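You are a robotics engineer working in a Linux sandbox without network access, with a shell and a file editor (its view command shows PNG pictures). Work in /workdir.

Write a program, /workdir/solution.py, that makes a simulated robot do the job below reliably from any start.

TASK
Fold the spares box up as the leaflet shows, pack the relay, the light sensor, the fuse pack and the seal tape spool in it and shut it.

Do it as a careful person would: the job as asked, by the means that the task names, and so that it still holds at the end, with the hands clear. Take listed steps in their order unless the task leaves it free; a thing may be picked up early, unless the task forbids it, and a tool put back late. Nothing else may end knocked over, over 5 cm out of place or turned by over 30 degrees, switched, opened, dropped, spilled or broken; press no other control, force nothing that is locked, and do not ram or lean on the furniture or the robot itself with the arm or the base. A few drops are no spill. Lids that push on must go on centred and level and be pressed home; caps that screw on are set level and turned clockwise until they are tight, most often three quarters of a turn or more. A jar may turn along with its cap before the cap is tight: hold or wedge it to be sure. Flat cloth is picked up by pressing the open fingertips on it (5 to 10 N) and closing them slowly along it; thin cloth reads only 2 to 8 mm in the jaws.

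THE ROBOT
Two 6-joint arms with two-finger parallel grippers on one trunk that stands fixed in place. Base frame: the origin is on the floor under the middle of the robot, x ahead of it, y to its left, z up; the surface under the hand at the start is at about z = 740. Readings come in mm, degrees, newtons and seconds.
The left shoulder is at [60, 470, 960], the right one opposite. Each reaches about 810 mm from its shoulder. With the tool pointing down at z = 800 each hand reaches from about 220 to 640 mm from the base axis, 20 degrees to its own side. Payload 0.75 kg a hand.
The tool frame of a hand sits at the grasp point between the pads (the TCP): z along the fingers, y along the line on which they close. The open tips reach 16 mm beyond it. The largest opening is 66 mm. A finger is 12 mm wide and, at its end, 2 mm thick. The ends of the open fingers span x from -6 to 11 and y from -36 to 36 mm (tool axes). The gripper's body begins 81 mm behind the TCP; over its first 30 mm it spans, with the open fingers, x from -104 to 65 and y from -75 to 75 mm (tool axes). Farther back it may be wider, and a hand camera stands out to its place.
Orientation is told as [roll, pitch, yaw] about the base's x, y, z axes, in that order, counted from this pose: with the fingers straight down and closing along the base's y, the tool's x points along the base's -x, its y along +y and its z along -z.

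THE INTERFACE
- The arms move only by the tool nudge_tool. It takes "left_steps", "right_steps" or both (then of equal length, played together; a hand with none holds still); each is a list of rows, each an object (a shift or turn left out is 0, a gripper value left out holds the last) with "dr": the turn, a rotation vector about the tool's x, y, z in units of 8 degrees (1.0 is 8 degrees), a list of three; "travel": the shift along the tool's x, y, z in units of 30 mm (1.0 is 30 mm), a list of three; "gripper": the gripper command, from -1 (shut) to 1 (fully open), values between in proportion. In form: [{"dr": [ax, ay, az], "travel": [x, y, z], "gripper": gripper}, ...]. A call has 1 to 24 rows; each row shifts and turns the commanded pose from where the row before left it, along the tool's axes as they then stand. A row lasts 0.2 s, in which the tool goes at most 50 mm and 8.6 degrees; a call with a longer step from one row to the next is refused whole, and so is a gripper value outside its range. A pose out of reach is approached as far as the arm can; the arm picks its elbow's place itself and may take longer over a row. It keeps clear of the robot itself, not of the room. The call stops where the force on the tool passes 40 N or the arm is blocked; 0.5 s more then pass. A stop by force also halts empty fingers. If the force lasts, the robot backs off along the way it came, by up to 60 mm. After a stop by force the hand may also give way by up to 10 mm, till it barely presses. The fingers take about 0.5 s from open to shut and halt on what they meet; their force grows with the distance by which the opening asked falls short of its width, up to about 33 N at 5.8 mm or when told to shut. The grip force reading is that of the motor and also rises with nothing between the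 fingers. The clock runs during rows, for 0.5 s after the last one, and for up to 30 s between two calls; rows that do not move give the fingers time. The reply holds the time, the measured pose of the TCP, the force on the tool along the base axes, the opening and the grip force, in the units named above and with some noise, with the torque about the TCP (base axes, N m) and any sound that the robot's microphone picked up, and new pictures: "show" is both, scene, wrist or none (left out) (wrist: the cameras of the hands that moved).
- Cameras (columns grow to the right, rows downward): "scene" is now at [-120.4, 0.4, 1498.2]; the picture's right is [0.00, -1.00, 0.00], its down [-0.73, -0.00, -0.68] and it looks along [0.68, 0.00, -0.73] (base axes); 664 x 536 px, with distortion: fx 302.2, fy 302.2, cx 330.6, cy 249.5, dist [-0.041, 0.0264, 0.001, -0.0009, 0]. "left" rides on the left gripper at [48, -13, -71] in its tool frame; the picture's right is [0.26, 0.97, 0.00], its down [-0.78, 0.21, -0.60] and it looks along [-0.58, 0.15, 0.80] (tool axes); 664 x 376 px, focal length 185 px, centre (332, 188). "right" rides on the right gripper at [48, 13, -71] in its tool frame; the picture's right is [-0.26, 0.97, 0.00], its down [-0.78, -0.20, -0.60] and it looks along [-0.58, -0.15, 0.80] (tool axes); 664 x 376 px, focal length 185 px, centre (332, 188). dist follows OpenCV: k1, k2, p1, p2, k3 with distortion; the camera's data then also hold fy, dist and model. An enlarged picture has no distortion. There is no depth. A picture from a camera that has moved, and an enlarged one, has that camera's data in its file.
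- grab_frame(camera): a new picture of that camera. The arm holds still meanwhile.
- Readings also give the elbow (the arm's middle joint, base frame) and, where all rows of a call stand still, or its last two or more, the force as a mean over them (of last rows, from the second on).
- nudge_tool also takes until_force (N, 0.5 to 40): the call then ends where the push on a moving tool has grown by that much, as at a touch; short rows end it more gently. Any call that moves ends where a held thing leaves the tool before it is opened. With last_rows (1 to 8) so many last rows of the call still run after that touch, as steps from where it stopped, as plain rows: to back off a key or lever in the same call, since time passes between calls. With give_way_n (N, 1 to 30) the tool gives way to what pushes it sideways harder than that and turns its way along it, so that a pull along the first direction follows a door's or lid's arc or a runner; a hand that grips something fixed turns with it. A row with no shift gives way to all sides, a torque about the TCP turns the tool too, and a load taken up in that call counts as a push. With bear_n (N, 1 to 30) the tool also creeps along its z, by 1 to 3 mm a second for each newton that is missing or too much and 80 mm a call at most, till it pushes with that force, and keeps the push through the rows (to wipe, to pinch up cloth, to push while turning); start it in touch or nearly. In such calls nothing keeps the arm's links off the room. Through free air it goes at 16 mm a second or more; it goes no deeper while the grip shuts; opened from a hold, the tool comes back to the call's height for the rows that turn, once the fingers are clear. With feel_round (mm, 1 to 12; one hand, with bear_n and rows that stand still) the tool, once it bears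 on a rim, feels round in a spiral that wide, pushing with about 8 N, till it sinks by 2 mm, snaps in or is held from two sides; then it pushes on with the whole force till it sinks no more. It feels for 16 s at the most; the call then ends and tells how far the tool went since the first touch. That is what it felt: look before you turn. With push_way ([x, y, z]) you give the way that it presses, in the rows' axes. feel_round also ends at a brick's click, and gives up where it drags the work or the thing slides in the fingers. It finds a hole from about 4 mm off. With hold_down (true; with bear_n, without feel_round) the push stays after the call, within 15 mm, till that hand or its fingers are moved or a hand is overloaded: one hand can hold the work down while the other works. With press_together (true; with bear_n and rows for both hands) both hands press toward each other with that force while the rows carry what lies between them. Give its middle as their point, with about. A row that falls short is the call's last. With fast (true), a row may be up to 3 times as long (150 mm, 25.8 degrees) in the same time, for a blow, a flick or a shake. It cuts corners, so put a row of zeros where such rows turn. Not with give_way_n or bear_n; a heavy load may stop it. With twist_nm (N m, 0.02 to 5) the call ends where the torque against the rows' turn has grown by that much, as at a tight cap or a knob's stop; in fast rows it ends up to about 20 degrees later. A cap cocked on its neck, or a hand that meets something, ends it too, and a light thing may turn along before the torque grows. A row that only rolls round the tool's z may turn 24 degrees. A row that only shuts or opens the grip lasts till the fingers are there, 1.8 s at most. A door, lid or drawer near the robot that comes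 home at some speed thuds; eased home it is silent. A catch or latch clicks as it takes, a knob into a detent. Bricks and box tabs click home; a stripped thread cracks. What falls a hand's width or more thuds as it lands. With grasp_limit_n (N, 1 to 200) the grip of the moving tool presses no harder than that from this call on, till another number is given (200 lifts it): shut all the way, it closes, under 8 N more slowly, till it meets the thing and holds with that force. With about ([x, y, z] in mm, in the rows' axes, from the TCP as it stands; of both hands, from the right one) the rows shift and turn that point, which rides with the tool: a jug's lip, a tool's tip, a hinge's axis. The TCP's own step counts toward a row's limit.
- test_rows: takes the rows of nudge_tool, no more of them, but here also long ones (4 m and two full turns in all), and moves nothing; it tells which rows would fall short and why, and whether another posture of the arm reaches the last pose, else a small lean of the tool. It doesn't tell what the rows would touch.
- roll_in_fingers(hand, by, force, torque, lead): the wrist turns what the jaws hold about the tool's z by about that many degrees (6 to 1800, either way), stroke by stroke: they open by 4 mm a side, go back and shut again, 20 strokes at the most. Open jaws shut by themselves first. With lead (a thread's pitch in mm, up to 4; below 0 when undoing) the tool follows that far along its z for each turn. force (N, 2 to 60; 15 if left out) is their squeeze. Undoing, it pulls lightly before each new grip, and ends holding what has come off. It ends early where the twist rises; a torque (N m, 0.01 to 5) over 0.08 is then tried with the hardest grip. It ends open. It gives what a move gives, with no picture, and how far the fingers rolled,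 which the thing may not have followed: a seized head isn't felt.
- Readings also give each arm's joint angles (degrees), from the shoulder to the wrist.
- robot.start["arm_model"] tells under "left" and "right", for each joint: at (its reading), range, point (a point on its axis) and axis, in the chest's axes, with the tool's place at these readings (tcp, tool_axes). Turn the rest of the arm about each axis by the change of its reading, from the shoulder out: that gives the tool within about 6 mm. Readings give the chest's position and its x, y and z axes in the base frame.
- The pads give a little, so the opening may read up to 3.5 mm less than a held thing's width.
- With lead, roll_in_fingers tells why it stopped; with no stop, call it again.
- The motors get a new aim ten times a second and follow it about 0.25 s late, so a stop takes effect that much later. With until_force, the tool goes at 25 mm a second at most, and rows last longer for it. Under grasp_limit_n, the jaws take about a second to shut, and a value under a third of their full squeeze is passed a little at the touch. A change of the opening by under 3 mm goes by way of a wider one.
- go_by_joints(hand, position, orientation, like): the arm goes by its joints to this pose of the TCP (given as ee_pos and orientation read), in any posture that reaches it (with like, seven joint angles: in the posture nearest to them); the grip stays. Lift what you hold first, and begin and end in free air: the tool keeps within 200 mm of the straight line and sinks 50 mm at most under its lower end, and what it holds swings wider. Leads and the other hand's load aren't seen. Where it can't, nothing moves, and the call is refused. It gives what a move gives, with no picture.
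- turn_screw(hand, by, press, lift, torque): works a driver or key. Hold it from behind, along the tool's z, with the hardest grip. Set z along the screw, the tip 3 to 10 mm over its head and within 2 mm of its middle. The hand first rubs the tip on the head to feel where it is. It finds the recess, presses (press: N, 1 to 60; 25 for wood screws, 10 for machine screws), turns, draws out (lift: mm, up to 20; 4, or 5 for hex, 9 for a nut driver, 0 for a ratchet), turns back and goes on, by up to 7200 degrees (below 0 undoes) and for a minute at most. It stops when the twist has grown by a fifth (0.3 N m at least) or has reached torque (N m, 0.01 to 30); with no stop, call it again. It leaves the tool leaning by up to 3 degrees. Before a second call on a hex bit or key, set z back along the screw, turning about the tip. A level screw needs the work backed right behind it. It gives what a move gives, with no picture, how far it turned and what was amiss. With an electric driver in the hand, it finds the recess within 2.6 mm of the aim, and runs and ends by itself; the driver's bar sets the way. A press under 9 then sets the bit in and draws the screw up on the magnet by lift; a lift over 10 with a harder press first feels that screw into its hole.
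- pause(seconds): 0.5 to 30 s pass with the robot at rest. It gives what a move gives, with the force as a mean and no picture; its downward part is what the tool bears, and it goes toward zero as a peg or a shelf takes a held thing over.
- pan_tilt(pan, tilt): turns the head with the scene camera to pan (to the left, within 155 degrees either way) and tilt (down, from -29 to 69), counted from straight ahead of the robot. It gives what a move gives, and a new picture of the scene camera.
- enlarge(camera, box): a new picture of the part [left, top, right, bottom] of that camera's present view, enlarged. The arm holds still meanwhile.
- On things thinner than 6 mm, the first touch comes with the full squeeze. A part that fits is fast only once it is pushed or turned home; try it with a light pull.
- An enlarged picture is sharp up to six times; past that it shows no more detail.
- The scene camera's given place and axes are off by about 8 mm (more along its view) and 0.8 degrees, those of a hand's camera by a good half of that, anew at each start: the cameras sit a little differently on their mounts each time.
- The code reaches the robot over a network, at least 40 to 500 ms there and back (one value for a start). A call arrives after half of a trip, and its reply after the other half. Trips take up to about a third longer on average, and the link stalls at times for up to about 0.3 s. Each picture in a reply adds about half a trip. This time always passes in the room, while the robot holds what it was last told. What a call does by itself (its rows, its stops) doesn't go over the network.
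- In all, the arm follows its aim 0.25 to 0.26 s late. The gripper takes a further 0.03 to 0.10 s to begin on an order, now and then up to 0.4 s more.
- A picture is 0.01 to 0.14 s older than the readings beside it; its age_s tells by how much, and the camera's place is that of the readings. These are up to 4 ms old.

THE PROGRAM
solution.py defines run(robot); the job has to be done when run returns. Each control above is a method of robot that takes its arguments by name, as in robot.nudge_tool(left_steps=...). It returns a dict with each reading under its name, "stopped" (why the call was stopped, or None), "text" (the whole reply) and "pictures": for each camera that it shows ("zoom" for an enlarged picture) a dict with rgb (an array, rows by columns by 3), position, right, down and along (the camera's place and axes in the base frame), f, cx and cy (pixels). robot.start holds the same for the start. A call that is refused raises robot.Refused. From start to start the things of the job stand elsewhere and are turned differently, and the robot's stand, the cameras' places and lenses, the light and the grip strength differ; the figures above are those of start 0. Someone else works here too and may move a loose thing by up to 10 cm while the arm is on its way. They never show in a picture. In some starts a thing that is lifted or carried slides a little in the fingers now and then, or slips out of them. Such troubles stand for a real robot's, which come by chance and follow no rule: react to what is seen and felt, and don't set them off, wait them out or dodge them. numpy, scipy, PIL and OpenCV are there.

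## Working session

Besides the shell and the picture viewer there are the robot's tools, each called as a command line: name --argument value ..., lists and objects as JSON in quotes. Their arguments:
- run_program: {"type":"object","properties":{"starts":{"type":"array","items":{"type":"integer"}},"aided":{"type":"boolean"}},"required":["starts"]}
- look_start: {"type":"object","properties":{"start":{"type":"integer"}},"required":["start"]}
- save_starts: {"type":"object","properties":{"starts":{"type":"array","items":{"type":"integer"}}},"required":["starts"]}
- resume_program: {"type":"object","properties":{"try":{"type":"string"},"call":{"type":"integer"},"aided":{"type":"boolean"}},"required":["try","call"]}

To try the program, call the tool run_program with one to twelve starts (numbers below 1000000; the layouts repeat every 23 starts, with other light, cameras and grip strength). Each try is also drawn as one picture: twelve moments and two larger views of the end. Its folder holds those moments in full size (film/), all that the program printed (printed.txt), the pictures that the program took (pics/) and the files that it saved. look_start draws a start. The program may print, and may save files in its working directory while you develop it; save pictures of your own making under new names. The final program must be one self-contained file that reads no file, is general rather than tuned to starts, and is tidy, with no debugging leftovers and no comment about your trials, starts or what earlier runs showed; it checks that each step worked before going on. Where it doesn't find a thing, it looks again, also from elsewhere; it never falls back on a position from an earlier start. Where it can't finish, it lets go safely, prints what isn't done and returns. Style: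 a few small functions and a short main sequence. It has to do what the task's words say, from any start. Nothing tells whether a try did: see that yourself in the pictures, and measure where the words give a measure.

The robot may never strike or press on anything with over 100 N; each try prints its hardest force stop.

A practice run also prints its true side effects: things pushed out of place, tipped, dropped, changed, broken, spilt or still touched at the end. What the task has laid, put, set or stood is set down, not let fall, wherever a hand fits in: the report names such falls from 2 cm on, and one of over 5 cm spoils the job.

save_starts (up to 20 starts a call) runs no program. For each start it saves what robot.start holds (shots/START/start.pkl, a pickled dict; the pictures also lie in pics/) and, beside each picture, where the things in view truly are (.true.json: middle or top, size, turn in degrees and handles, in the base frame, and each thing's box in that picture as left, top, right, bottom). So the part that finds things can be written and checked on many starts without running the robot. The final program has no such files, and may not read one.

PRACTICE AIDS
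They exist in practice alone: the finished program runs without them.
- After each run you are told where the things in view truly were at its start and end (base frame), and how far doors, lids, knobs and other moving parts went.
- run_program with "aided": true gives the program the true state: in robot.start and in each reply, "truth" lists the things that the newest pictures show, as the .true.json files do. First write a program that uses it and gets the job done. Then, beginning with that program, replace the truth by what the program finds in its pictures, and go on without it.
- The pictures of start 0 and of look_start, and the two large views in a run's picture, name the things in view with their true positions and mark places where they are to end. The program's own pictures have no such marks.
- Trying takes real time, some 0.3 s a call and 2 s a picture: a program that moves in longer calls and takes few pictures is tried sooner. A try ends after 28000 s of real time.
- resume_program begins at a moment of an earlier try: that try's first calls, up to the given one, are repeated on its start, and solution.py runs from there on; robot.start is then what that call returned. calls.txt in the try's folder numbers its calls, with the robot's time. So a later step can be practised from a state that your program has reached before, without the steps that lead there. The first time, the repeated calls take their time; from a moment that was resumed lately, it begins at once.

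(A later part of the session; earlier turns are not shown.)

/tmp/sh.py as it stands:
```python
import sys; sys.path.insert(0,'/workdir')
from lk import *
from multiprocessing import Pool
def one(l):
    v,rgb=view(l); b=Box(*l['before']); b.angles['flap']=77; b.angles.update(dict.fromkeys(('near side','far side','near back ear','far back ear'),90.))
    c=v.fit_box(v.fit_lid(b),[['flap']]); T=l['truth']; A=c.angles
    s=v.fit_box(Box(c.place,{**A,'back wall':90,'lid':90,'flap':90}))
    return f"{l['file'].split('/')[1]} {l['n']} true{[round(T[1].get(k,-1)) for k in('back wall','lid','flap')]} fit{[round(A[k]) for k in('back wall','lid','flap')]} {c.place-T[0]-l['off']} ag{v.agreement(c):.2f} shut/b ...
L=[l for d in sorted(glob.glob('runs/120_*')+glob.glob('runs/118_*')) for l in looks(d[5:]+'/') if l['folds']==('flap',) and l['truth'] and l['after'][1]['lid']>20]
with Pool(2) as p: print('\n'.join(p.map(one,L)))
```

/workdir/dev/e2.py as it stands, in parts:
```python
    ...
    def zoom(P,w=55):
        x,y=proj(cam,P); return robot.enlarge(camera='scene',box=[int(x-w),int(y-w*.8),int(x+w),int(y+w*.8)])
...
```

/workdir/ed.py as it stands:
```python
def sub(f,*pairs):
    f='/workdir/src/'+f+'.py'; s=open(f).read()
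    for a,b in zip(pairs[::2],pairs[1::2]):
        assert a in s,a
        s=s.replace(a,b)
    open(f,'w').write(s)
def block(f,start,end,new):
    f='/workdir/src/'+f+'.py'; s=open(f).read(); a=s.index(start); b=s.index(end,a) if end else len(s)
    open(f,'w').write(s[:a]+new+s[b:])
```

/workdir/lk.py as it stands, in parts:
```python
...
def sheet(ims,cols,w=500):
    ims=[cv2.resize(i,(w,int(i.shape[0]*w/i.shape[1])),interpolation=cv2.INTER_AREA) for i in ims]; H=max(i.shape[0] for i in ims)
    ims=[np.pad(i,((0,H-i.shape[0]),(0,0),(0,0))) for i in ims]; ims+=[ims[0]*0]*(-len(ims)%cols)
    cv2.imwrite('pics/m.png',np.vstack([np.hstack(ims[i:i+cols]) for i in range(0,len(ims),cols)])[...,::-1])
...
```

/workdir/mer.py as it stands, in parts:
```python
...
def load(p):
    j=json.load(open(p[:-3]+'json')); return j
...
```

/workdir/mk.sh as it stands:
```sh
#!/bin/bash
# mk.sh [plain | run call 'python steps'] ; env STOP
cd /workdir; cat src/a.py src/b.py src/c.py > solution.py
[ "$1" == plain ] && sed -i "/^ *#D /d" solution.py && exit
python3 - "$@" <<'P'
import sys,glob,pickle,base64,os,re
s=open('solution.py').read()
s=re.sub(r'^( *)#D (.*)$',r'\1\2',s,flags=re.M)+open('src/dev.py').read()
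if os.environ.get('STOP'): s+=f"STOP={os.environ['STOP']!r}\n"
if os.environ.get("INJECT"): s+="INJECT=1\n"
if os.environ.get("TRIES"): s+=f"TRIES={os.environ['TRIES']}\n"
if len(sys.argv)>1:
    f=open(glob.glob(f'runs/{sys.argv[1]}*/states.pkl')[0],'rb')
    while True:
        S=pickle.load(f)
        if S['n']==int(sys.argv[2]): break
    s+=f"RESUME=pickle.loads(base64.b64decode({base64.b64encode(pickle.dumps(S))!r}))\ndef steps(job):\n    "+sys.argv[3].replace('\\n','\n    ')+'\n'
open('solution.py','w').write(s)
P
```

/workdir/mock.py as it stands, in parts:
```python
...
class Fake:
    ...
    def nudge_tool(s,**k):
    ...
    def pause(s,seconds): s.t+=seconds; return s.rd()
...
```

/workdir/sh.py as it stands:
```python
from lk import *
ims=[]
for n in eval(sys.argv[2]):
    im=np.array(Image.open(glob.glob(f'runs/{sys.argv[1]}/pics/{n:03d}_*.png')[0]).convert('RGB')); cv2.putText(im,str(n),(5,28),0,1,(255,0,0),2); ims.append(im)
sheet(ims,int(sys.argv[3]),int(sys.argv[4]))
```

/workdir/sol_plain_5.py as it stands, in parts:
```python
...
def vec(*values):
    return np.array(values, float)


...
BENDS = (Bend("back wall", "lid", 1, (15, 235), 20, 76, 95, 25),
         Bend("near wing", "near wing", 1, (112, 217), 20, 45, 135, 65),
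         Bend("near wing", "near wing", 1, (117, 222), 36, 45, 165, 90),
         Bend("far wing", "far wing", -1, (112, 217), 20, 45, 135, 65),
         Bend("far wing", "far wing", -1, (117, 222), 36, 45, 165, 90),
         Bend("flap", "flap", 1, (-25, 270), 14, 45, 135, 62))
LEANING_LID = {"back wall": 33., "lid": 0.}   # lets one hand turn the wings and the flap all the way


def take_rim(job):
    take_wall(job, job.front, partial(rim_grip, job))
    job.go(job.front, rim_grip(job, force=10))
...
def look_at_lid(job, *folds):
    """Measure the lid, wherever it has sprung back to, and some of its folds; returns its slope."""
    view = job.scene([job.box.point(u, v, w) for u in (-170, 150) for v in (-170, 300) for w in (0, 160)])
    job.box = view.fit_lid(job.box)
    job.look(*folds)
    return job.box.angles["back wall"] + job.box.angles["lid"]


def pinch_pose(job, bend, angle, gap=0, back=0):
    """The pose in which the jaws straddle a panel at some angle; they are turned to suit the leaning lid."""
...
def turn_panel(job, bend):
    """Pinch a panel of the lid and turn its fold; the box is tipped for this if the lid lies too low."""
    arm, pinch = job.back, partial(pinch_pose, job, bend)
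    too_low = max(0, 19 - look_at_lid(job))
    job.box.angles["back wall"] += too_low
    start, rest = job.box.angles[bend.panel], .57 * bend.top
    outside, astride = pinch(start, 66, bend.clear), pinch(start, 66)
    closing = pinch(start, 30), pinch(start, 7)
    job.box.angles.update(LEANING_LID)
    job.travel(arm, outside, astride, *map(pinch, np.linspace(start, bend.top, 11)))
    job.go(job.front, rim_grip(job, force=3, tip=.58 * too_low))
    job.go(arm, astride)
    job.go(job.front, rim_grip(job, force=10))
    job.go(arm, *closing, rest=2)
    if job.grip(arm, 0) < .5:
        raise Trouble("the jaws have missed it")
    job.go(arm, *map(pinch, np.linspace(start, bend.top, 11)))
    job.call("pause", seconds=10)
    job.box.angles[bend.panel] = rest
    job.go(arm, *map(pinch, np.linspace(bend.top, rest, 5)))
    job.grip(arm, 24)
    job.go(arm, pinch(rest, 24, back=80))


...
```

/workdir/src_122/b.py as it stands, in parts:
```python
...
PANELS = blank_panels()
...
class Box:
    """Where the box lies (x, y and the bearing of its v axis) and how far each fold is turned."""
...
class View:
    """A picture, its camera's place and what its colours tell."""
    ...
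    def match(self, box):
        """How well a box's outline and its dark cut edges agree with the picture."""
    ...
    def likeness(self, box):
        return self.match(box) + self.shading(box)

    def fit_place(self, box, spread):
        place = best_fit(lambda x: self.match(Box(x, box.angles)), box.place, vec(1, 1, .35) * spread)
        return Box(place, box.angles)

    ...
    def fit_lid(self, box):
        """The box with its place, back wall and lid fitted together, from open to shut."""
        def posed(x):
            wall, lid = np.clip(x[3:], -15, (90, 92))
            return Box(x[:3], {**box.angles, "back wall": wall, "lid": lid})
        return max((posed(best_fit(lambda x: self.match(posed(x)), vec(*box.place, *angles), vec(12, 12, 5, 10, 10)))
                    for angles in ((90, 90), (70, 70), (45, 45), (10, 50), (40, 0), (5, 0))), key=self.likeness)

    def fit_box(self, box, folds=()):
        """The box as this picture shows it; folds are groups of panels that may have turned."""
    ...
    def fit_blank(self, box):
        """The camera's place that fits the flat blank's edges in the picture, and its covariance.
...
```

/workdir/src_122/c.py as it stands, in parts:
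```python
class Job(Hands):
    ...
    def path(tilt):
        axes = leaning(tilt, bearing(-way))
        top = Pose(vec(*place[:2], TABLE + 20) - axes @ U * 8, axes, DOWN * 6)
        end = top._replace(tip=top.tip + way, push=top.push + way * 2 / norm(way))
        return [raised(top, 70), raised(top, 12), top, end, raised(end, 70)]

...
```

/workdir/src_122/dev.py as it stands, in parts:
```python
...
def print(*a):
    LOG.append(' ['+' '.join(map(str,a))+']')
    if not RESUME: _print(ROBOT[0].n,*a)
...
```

View /workdir/pics/m.png

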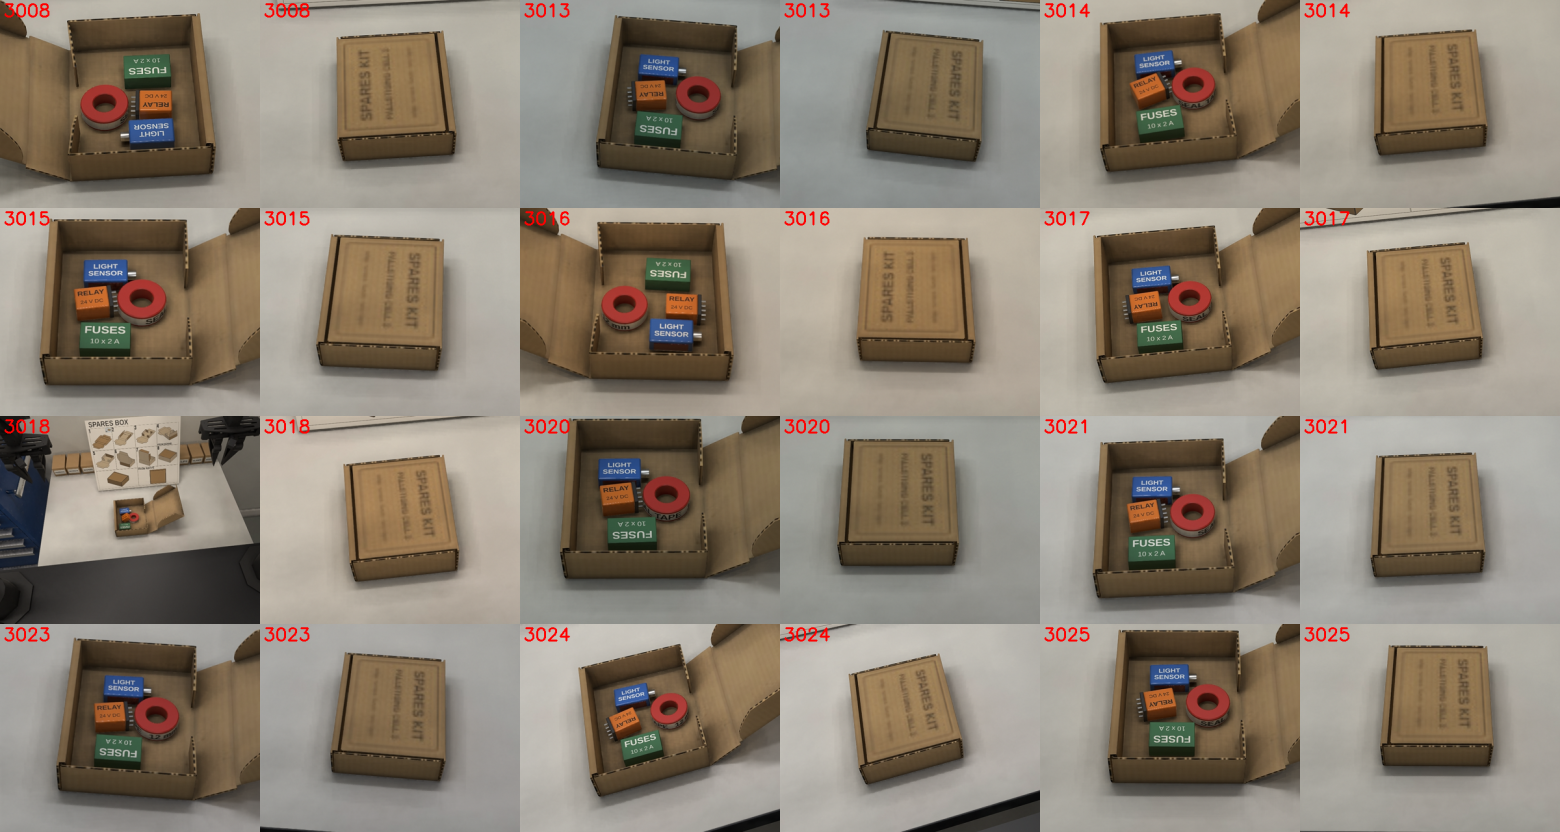

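```bash
cd /workdir && python3 sh.py 123_start3018 "[398,400,404,405,417,418]" 3 500; cat > /tmp/r18.py <<'E'
import sys; sys.path.insert(0,'/workdir')
from lk import *
num=lambda f:int(f.split('/')[-1].split('_')[0])
def pic(p):
    j=json.load(open(p[:-3]+'json')); c={k:np.array(v) if isinstance(v,list) else v for k,v in j.items()}; c['rgb']=np.array(Image.open(p).convert('RGB')); return c
d='runs/123_start3018'; s=-1
Z=sorted(glob.glob(d+'/pics/*zoom.png'),key=num)
v=View(pic(Z[0])); b=max((v.fit_place(Box((430,0,90*s+k)),40) for k in(-30,0,30)),key=v.match); v=View(pic(Z[2])); cam=v.fit_blank(v.fit_box(b))[0]
A={k:90. for k in PANELS}; A.update(floor=0,lid=0,flap=0); A['back wall']=0; A['near wing']=A['far wing']=0
W=lambda n:View(pic(f'{d}/pics/{n}_zoom.png'),cam)
b=Box((405,-55,-90),A)
for n in 398,400:
    b=W(n).fit_box(b); print(n,b.place.round(1))
c=W(404).fit_lid(b); print(404,c.place.round(1),c.angles['back wall'],c.angles['lid'],W(404).likeness(c),W(404).likeness(b),W(404).match(c),W(404).match(b))
c=W(405).fit_box(c); print(405,c.place.round(1))
c=W(417).fit_lid(b); print(417,c.place.round(1),c.angles['back wall'],c.angles['lid'])
E
python3 /tmp/r18.py; sed -n 360,385p runs/123_start3018/calls.txt | cut -c1-100 | tr '\n' ';'
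```

```text
398 [399.5 -69.4 -89.8]
400 [399.4 -69.4 -89.8]
404 [397.8 -72.5 -90.5] -2.210302110728427 2.548962497179872 71695.03847106347 68741.76836817511 53146.33 50371.09
405 [397.8 -72.7 -90.5]
417 [ 381.4  -39.5 -105.2] 2.3635861723045792 -2.5981670469918248
360 572.7 s nudge_tool;361 574.1 s nudge_tool;362 576.3 s nudge_tool;363 577.7 s nudge_tool;364 579.3 s nudge_tool;365 580.7 s nudge_tool;366 582.3 s nudge_tool;367 584.6 s go_by_joints;368 587.4 s go_by_joints;369 587.5 s enlarge;370 589.3 s enlarge;371 591.9 s go_by_joints;372 593.2 s nudge_tool;373 593.3 s enlarge;374 595.3 s nudge_tool;375 596.9 s nudge_tool;376 598.7 s nudge_tool;377 600.4 s nudge_tool;378 602.0 s nudge_tool;379 603.6 s go_by_joints;380 603.7 s enlarge;381 606.0 s go_by_joints;382 606.1 s enlarge;383 608.1 s nudge_tool;384 609.7 s nudge_tool;385 610.9 s nudge_tool;
```

View /workdir/pics/m.png

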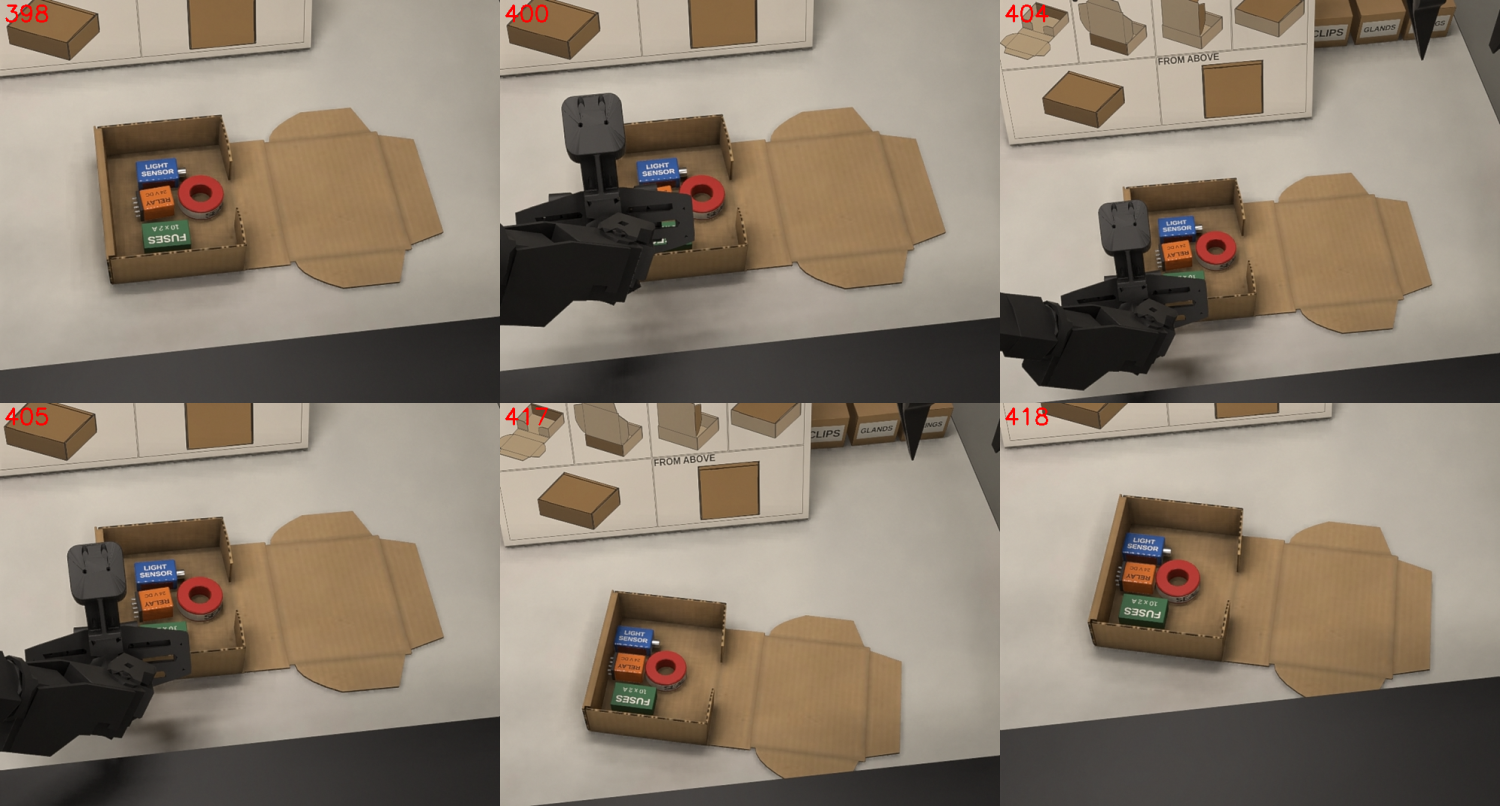

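```bash
cd /workdir && sed -n 385,402p runs/123_start3018/calls.txt | cut -c1-100 | tr '\n' ';'; cat > solution.py <<'E'
def run(robot):
    r = robot.pause(seconds=.5)
    for k in ("left_ee_pos", "left_orientation", "left_finger_gap", "left_contact_force", "right_ee_pos", "right_orientation", "right_finger_gap"):
        print(k, r[k])
    for r in robot.enlarge(camera="scene", box=[260, 190, 500, 370]), robot.grab_frame(camera="right"):
        for t in r.get("truth", []):
            if any(w in t["name"] for w in ("lid", "back wall")) or t["name"] == "spares box":
                print(t["name"], t.get("centre"), t.get("tilt"), t.get("now"))
E
```

```text
385 610.9 s nudge_tool;386 611.0 s enlarge;387 612.5 s enlarge;388 615.3 s go_by_joints;389 616.7 s nudge_tool;390 618.7 s nudge_tool;391 620.1 s nudge_tool;392 621.7 s nudge_tool;393 623.3 s nudge_tool;394 628.1 s nudge_tool;395 638.7 s pause;396 641.9 s nudge_tool;397 643.5 s nudge_tool;398 645.7 s nudge_tool;399 647.0 s nudge_tool;400 648.5 s nudge_tool;401 652.0 s nudge_tool;402 654.0 s go_by_joints;
```

```bash
cd /workdir && sed -n 348,370p runs/123_start3018/calls.txt | cut -c1-100 | tr '\n' ';'; echo; python3 - <<'E'
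import re
for s in (3020,3021):
    L=[l.split() for l in open(f'runs/123_start{s}/calls.txt')]
    i=[k for k in range(1,len(L)) if L[k][3]=='pause' and 9.9<float(L[k][1])-float(L[k-1][1])<11.5][0]
    print(s,[(L[k][3][:5],round(float(L[k][1])-float(L[k-1][1]),1)) for k in range(i-11,i+1)])
E
```

```text
348 556.4 s nudge_tool;349 558.0 s nudge_tool;350 559.7 s go_by_joints;351 559.8 s enlarge;352 562.0 s go_by_joints;353 562.1 s enlarge;354 564.1 s nudge_tool;355 565.7 s nudge_tool;356 566.9 s nudge_tool;357 567.0 s enlarge;358 568.5 s enlarge;359 571.3 s go_by_joints;360 572.7 s nudge_tool;361 574.1 s nudge_tool;362 576.3 s nudge_tool;363 577.7 s nudge_tool;364 579.3 s nudge_tool;365 580.7 s nudge_tool;366 582.3 s nudge_tool;367 584.6 s go_by_joints;368 587.4 s go_by_joints;369 587.5 s enlarge;370 589.3 s enlarge;
3020 [('nudge', 1.2), ('enlar', 0.0), ('enlar', 1.5), ('go_by', 2.8), ('nudge', 1.4), ('nudge', 1.4), ('nudge', 2.0), ('nudge', 1.4), ('nudge', 1.6), ('nudge', 1.6), ('nudge', 4.8), ('pause', 10.5)]
3021 [('nudge', 1.3), ('enlar', 0.2), ('enlar', 1.8), ('go_by', 3.1), ('nudge', 1.7), ('nudge', 1.5), ('nudge', 2.1), ('nudge', 1.5), ('nudge', 1.7), ('nudge', 1.7), ('nudge', 4.9), ('pause', 10.7)]
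```

resume_program --try "123_start3018" --call 361 --aided true

```text
start 3018: the program ran to its end; ended at 576 s after 3 calls; force stops 0; side effects: kit box front is still touched; kit box inner is still touched; picture: runs/124_start3018/film.png
truly, at the start (base frame, mm): spares box middle [423.0, 49.0, 741.0], turned 173.0 degrees; relay middle [259.0, 255.0, 750.0], turned 104.0 degrees; spares box inside top [423.0, 47.0, 743.0], turned 173.0 degrees; light sensor middle [550.0, 319.0, 749.0], turned -127.0 degrees; fuse pack middle [306.0, -318.0, 749.0], turned 38.0 degrees; seal tape spool middle [436.0, -391.0, 748.0], turned -22.0 degrees; spares box right front ear middle [325.0, 159.0, 741.0], turned to -0.0 degrees (shut 90.0, open 0.0); spares box right side middle [313.0, 62.0, 741.0], turned to 0.0 degrees (shut 90.0, open 0.0); spares box front wall middle [435.0, 144.0, 741.0], turned to -0.0 degrees (shut 90.0, open 0.0); spares box wall top middle [438.0, 171.0, 741.0], turned to -0.0 degrees (shut 90.0, open 0.0); spares box inner wall middle [442.0, 198.0, 741.0], turned to 0.0 degrees (shut 90.0, open 0.0); spares box right back ear middle [302.0, -32.0, 741.0], turned to 0.0 degrees (shut 90.0, open 0.0); spares box right lid wing middle [301.0, -127.0, 741.0], turned to 0.0 degrees (shut 90.0, open 0.0); spares box back wall middle [412.0, -46.0, 741.0], turned to -0.0 degrees (shut 90.0, open 0.0); spares box lid middle [401.0, -136.0, 741.0], turned to -0.0 degrees (shut 90.0, open 0.0); spares box left front ear middle [545.0, 132.0, 741.0], turned to -0.0 degrees (shut 90.0, open 0.0)
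truly, at the end (base frame, mm): spares box middle [397.0, -59.0, 754.0], turned 180.0 degrees; relay middle [400.0, -39.0, 762.0], turned 94.0 degrees; spares box inside top [397.0, -61.0, 755.0], turned 180.0 degrees; light sensor middle [440.0, -52.0, 763.0], turned -91.0 degrees; fuse pack middle [353.0, -47.0, 763.0], turned 89.0 degrees; seal tape spool middle [403.0, -92.0, 769.0], turned 38.0 degrees; spares box right front ear middle [340.0, 13.0, 766.0], turned to 89.6 degrees (shut 90.0, open 0.0); spares box wall top middle [397.0, 17.0, 789.0], turned to 90.8 degrees (shut 90.0, open 0.0); spares box inner wall middle [397.0, 9.0, 766.0], turned to 89.8 degrees (shut 90.0, open 0.0); spares box front wall middle [397.0, 16.0, 765.0], turned to 89.5 degrees (shut 90.0, open 0.0); spares box lid flap middle [394.0, -328.0, 797.0], turned to 0.0 degrees (shut 90.0, open 0.0); spares box right side middle [310.0, -54.0, 777.0], turned to 89.3 degrees (shut 90.0, open 0.0); spares box left front ear middle [455.0, 12.0, 766.0], turned to 89.6 degrees (shut 90.0, open 0.0); spares box lid middle [395.0, -243.0, 784.0], turned to -0.1 degrees (shut 90.0, open 0.0); spares box right back ear middle [336.0, -122.0, 789.0], turned to 89.2 degrees (shut 90.0, open 0.0); spares box right lid wing middle [295.0, -245.0, 784.0], turned to 0.0 degrees (shut 90.0, open 0.0)
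truly, parts that move: spares box right front ear turns from 90 (shut) to 0 (open) degrees: -0 at the start, -72.6 to 165.9 on the way, 89.6 at the end; spares box right side turns from 90 (shut) to 0 (open) degrees: 0 at the start, 0 to 160.2 on the way, 89.3 at the end; spares box front wall turns from 90 (shut) to 0 (open) degrees: -0 at the start, -0 to 91.3 on the way, 89.5 at the end; spares box wall top turns from 90 (shut) to 0 (open) degrees: -0 at the start, -0 to 96.6 on the way, 90.8 at the end; spares box inner wall turns from 90 (shut) to 0 (open) degrees: 0 at the start, 0 to 110.2 on the way, 89.8 at the end; spares box right back ear turns from 90 (shut) to 0 (open) degrees: 0 at the start, -76.4 to 164.3 on the way, 89.2 at the end; spares box right lid wing turns from 90 (shut) to 0 (open) degrees: 0 at the start, 0 to 0 on the way, 0 at the end; spares box back wall turns from 90 (shut) to 0 (open) degrees: -0 at the start, -1.4 to 0.4 on the way, -0 at the end
left_ee_pos [354.1, 36.5, 784.4]
left_orientation [-16.1, -47.2, 17.3]
left_finger_gap 8.5
left_contact_force [0.8, -1.0, 3.7]
right_ee_pos [339.2, -354.8, 818.4]
right_orientation [78.3, -4.9, -13.8]
right_finger_gap 66.1
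spares box [397.0, -59.0, 754.0] 10 None
spares box lid flap [394.0, -328.0, 797.0] None 0.0
spares box lid [395.0, -243.0, 784.0] None -0.1
spares box right lid wing [295.0, -245.0, 784.0] None 0.0
spares box [397.0, -59.0, 754.0] 10 None
spares box lid flap [394.0, -328.0, 797.0] None 0.0
spares box lid [395.0, -243.0, 784.0] None -0.1
spares box right lid wing [295.0, -245.0, 784.0] None 0.0
```

```bash
cd /workdir && cp sol_plain_5.py solution.py && ls runs/124_start3018/pics | tail -6; python3 - <<'E'
from lk import *
fs=sorted(glob.glob('runs/124_start3018/pics/*.png'))[-2:]
sheet([np.array(Image.open(f).convert('RGB').resize((700,450))) for f in fs],2,700)
R=Rotation.from_euler('xyz',[78.3,-4.9,-13.8],degrees=True).as_matrix()@np.diag([-1.,1,-1])
tip=vec(339.2,-354.8,818.4)+R[:,2]*16
print(R.round(2),tip,tip+33*R[:,1],tip-33*R[:,1])
class J: pass
j=J(); A={k:90. for k in PANELS}; A.update(floor=0,lid=2.5,flap=0); A['back wall']=16.5; j.box=Box((397,-59,-90.5),A)
for back in 76,0:
    p=pinch_pose(j,BENDS[0],16.5,66,back); print(back,p.tip.round(),(p.tip+33*p.axes[:,1]).round(),(p.tip-33*p.axes[:,1]).round())
print(p.axes.round(2))
E
```

```text
412_zoom.json
412_zoom.png
413_right.json
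413_right.png
[[-1.  -0.   0.2]
 [ 0.2  0.2  0.9]
 [-0.1  1.  -0.2]] [ 343.2 -339.7  815.2] [ 342.1 -332.5  847.4] [ 344.3 -346.8  783. ]Traceback (most recent call last):
  File "<stdin>", line 10, in <module>
NameError: name 'pinch_pose' is not defined
```

View /workdir/pics/m.png

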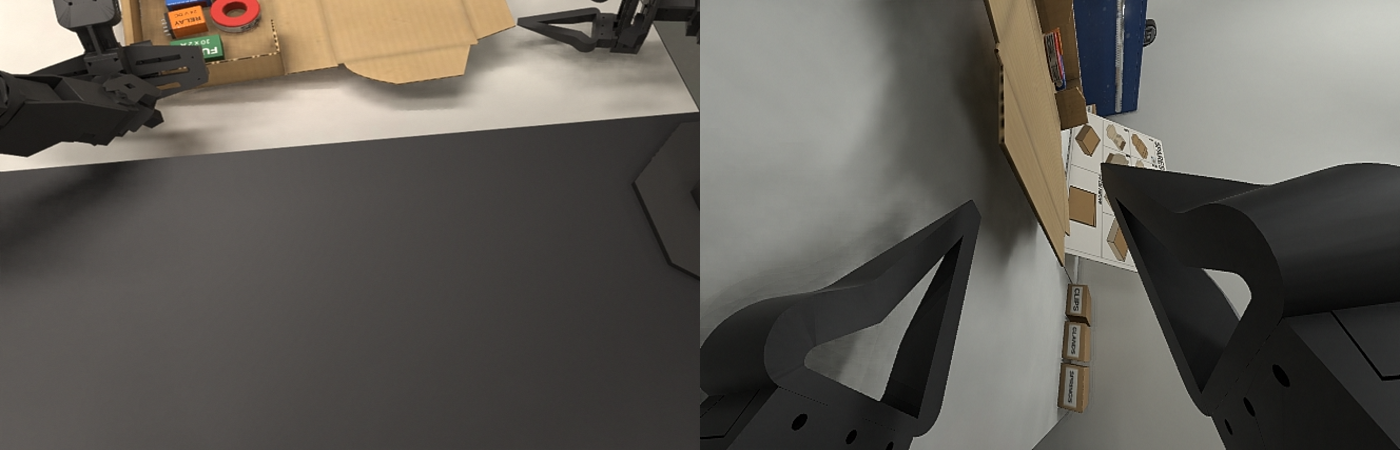

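```bash
cd /workdir && cat > solution.py <<'E'
import numpy as np
from scipy.spatial.transform import Rotation
def run(robot):
    R = Rotation.from_euler('xyz', robot.start["right_orientation"], degrees=True).as_matrix() @ np.diag([-1., 1, -1])
    row = {"travel": list(R.T @ np.array([26, 67.5, -23.2]) / 7 / 30)}
    for n in 2, 1, 1, 1, 1, 1:
        r = robot.nudge_tool(right_steps=[row] * n)
        print(r["stopped"], *(r[k] for k in ("right_ee_pos", "right_orientation", "right_contact_force", "right_wrist_torque", "left_contact_force")))
        if r["stopped"]:
            break
    robot.enlarge(camera="scene", box=[280, 130, 560, 290])
E
```

```text
(no output)
```

resume_program --try "123_start3018" --call 361 --aided true

```text
start 3018: the program ran to its end; ended at 580 s after 7 calls; force stops 1, the hardest at 40 N; side effects: kit box front is still touched; kit box inner is still touched; picture: runs/125_start3018/film.png
truly, at the start (base frame, mm): spares box middle [423.0, 49.0, 741.0], turned 173.0 degrees; relay middle [259.0, 255.0, 750.0], turned 104.0 degrees; spares box inside top [423.0, 47.0, 743.0], turned 173.0 degrees; light sensor middle [550.0, 319.0, 749.0], turned -127.0 degrees; fuse pack middle [306.0, -318.0, 749.0], turned 38.0 degrees; seal tape spool middle [436.0, -391.0, 748.0], turned -22.0 degrees; spares box right front ear middle [325.0, 159.0, 741.0], turned to -0.0 degrees (shut 90.0, open 0.0); spares box right side middle [313.0, 62.0, 741.0], turned to 0.0 degrees (shut 90.0, open 0.0); spares box front wall middle [435.0, 144.0, 741.0], turned to -0.0 degrees (shut 90.0, open 0.0); spares box wall top middle [438.0, 171.0, 741.0], turned to -0.0 degrees (shut 90.0, open 0.0); spares box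 inner wall middle [442.0, 198.0, 741.0], turned to 0.0 degrees (shut 90.0, open 0.0); spares box right back ear middle [302.0, -32.0, 741.0], turned to 0.0 degrees (shut 90.0, open 0.0); spares box right lid wing middle [301.0, -127.0, 741.0], turned to 0.0 degrees (shut 90.0, open 0.0); spares box back wall middle [412.0, -46.0, 741.0], turned to -0.0 degrees (shut 90.0, open 0.0); spares box lid middle [401.0, -136.0, 741.0], turned to -0.0 degrees (shut 90.0, open 0.0); spares box left front ear middle [545.0, 132.0, 741.0], turned to -0.0 degrees (shut 90.0, open 0.0)
truly, at the end (base frame, mm): spares box middle [397.0, -59.0, 754.0], turned 179.0 degrees; relay middle [400.0, -39.0, 762.0], turned 94.0 degrees; spares box inside top [397.0, -61.0, 756.0], turned 179.0 degrees; light sensor middle [440.0, -52.0, 763.0], turned -91.0 degrees; fuse pack middle [353.0, -47.0, 763.0], turned 89.0 degrees; seal tape spool middle [403.0, -92.0, 769.0], turned 38.0 degrees; spares box lid flap middle [394.0, -328.0, 796.0], turned to 0.0 degrees (shut 90.0, open 0.0); spares box wall top middle [397.0, 16.0, 789.0], turned to 90.8 degrees (shut 90.0, open 0.0); spares box inner wall middle [397.0, 9.0, 766.0], turned to 89.8 degrees (shut 90.0, open 0.0); spares box front wall middle [397.0, 16.0, 765.0], turned to 89.5 degrees (shut 90.0, open 0.0); spares box right side middle [310.0, -54.0, 777.0], turned to 89.3 degrees (shut 90.0, open 0.0); spares box lid middle [395.0, -243.0, 783.0], turned to -0.1 degrees (shut 90.0, open 0.0); spares box right lid wing middle [295.0, -245.0, 784.0], turned to 0.0 degrees (shut 90.0, open 0.0); spares box left lid wing middle [495.0, -247.0, 784.0], turned to 0.1 degrees (shut 90.0, open 0.0); spares box right back ear middle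 [336.0, -122.0, 789.0], turned to 89.2 degrees (shut 90.0, open 0.0); spares box left side middle [483.0, -56.0, 778.0], turned to 89.8 degrees (shut 90.0, open 0.0)
truly, parts that move: spares box right front ear turns from 90 (shut) to 0 (open) degrees: -0 at the start, -0 to -0 on the way, -0 at the end; spares box right side turns from 90 (shut) to 0 (open) degrees: 0 at the start, 0 to 89.3 on the way, 89.3 at the end; spares box front wall turns from 90 (shut) to 0 (open) degrees: -0 at the start, -0 to 89.5 on the way, 89.5 at the end; spares box wall top turns from 90 (shut) to 0 (open) degrees: -0 at the start, -0 to 90.8 on the way, 90.8 at the end; spares box inner wall turns from 90 (shut) to 0 (open) degrees: 0 at the start, 0 to 89.8 on the way, 89.8 at the end; spares box right back ear turns from 90 (shut) to 0 (open) degrees: 0 at the start, 0 to 89.2 on the way, 89.2 at the end; spares box right lid wing turns from 90 (shut) to 0 (open) degrees: 0 at the start, 0 to 0 on the way, 0 at the end; spares box back wall turns from 90 (shut) to 0 (open) degrees: -0 at the start, -1 to -0 on the way, -1 at the end
None [344.2, -337.3, 812.9] [78.3, -4.1, -14.4] [-0.7, -0.7, 0.5] [0.09, 0.02, 0.02] [0.8, -1.0, 3.8]
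None [348.0, -328.3, 809.9] [78.3, -4.2, -14.4] [-1.3, 0.0, 1.4] [0.04, 0.02, -0.01] [-0.1, -1.9, 3.3]
None [351.4, -318.8, 806.3] [78.2, -4.1, -14.4] [-0.7, -0.1, 1.3] [0.03, 0.02, -0.01] [0.7, -1.0, 2.9]
None [355.9, -309.3, 802.9] [78.2, -4.2, -14.3] [-0.8, 0.4, 1.8] [0.03, 0.02, 0.03] [0.2, -1.6, 2.6]
None [360.4, -305.8, 801.7] [78.3, -4.2, -15.2] [-6.6, -6.7, 15.1] [-1.75, 1.02, -0.11] [1.0, -2.1, 2.6]
stopped in row 1 (right hand): the force on the tool passed its limit at 40 N (the readings are from after the stop); the commanded pose is now the measured one [366.5, -302.5, 802.6] [78.8, -4.0, -16.4] [-0.4, 0.3, 0.4] [-0.06, 0.0, 0.04] [0.0, -0.6, 0.3]
```

```bash
cd /workdir && cp sol_plain_5.py solution.py
```

```text
(no output)
```

```bash
cd /workdir && python3 - <<'E'
from ed import *
sub('c',
'''    too_low = max(0, 19 - look_at_lid(job))
    job.box.angles["back wall"] += too_low
''',
'''    too_low = max(0, LOWEST_PINCH - look_at_lid(job))
    if too_low:
        job.box.angles.update({"back wall": LOWEST_PINCH, "lid": 0.})
''',
'''all the way


def take_rim''',
'''all the way
LOWEST_PINCH = 19.                            # the lid's slope at which a pinching hand clears the table


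def take_rim''')
E
./mk.sh plain; diff solution.py sol_plain_5.py; awk 'length>118' solution.py; SL=45,38 python3 mock.py "[0,3]" 2>&1 | tail -3; cp solution.py sol_plain_6.py
```

```text
1443d1442
< LOWEST_PINCH = 19.                            # the lid's slope at which a pinching hand clears the table
1480,1482c1479,1480
<     too_low = max(0, LOWEST_PINCH - look_at_lid(job))
<     if too_low:
<         job.box.angles.update({"back wall": LOWEST_PINCH, "lid": 0.})
---
>     too_low = max(0, 19 - look_at_lid(job))
>     job.box.angles["back wall"] += too_low
0 424  {}
3 467 ligh25,0r0 {}
hash 4552818.900
```

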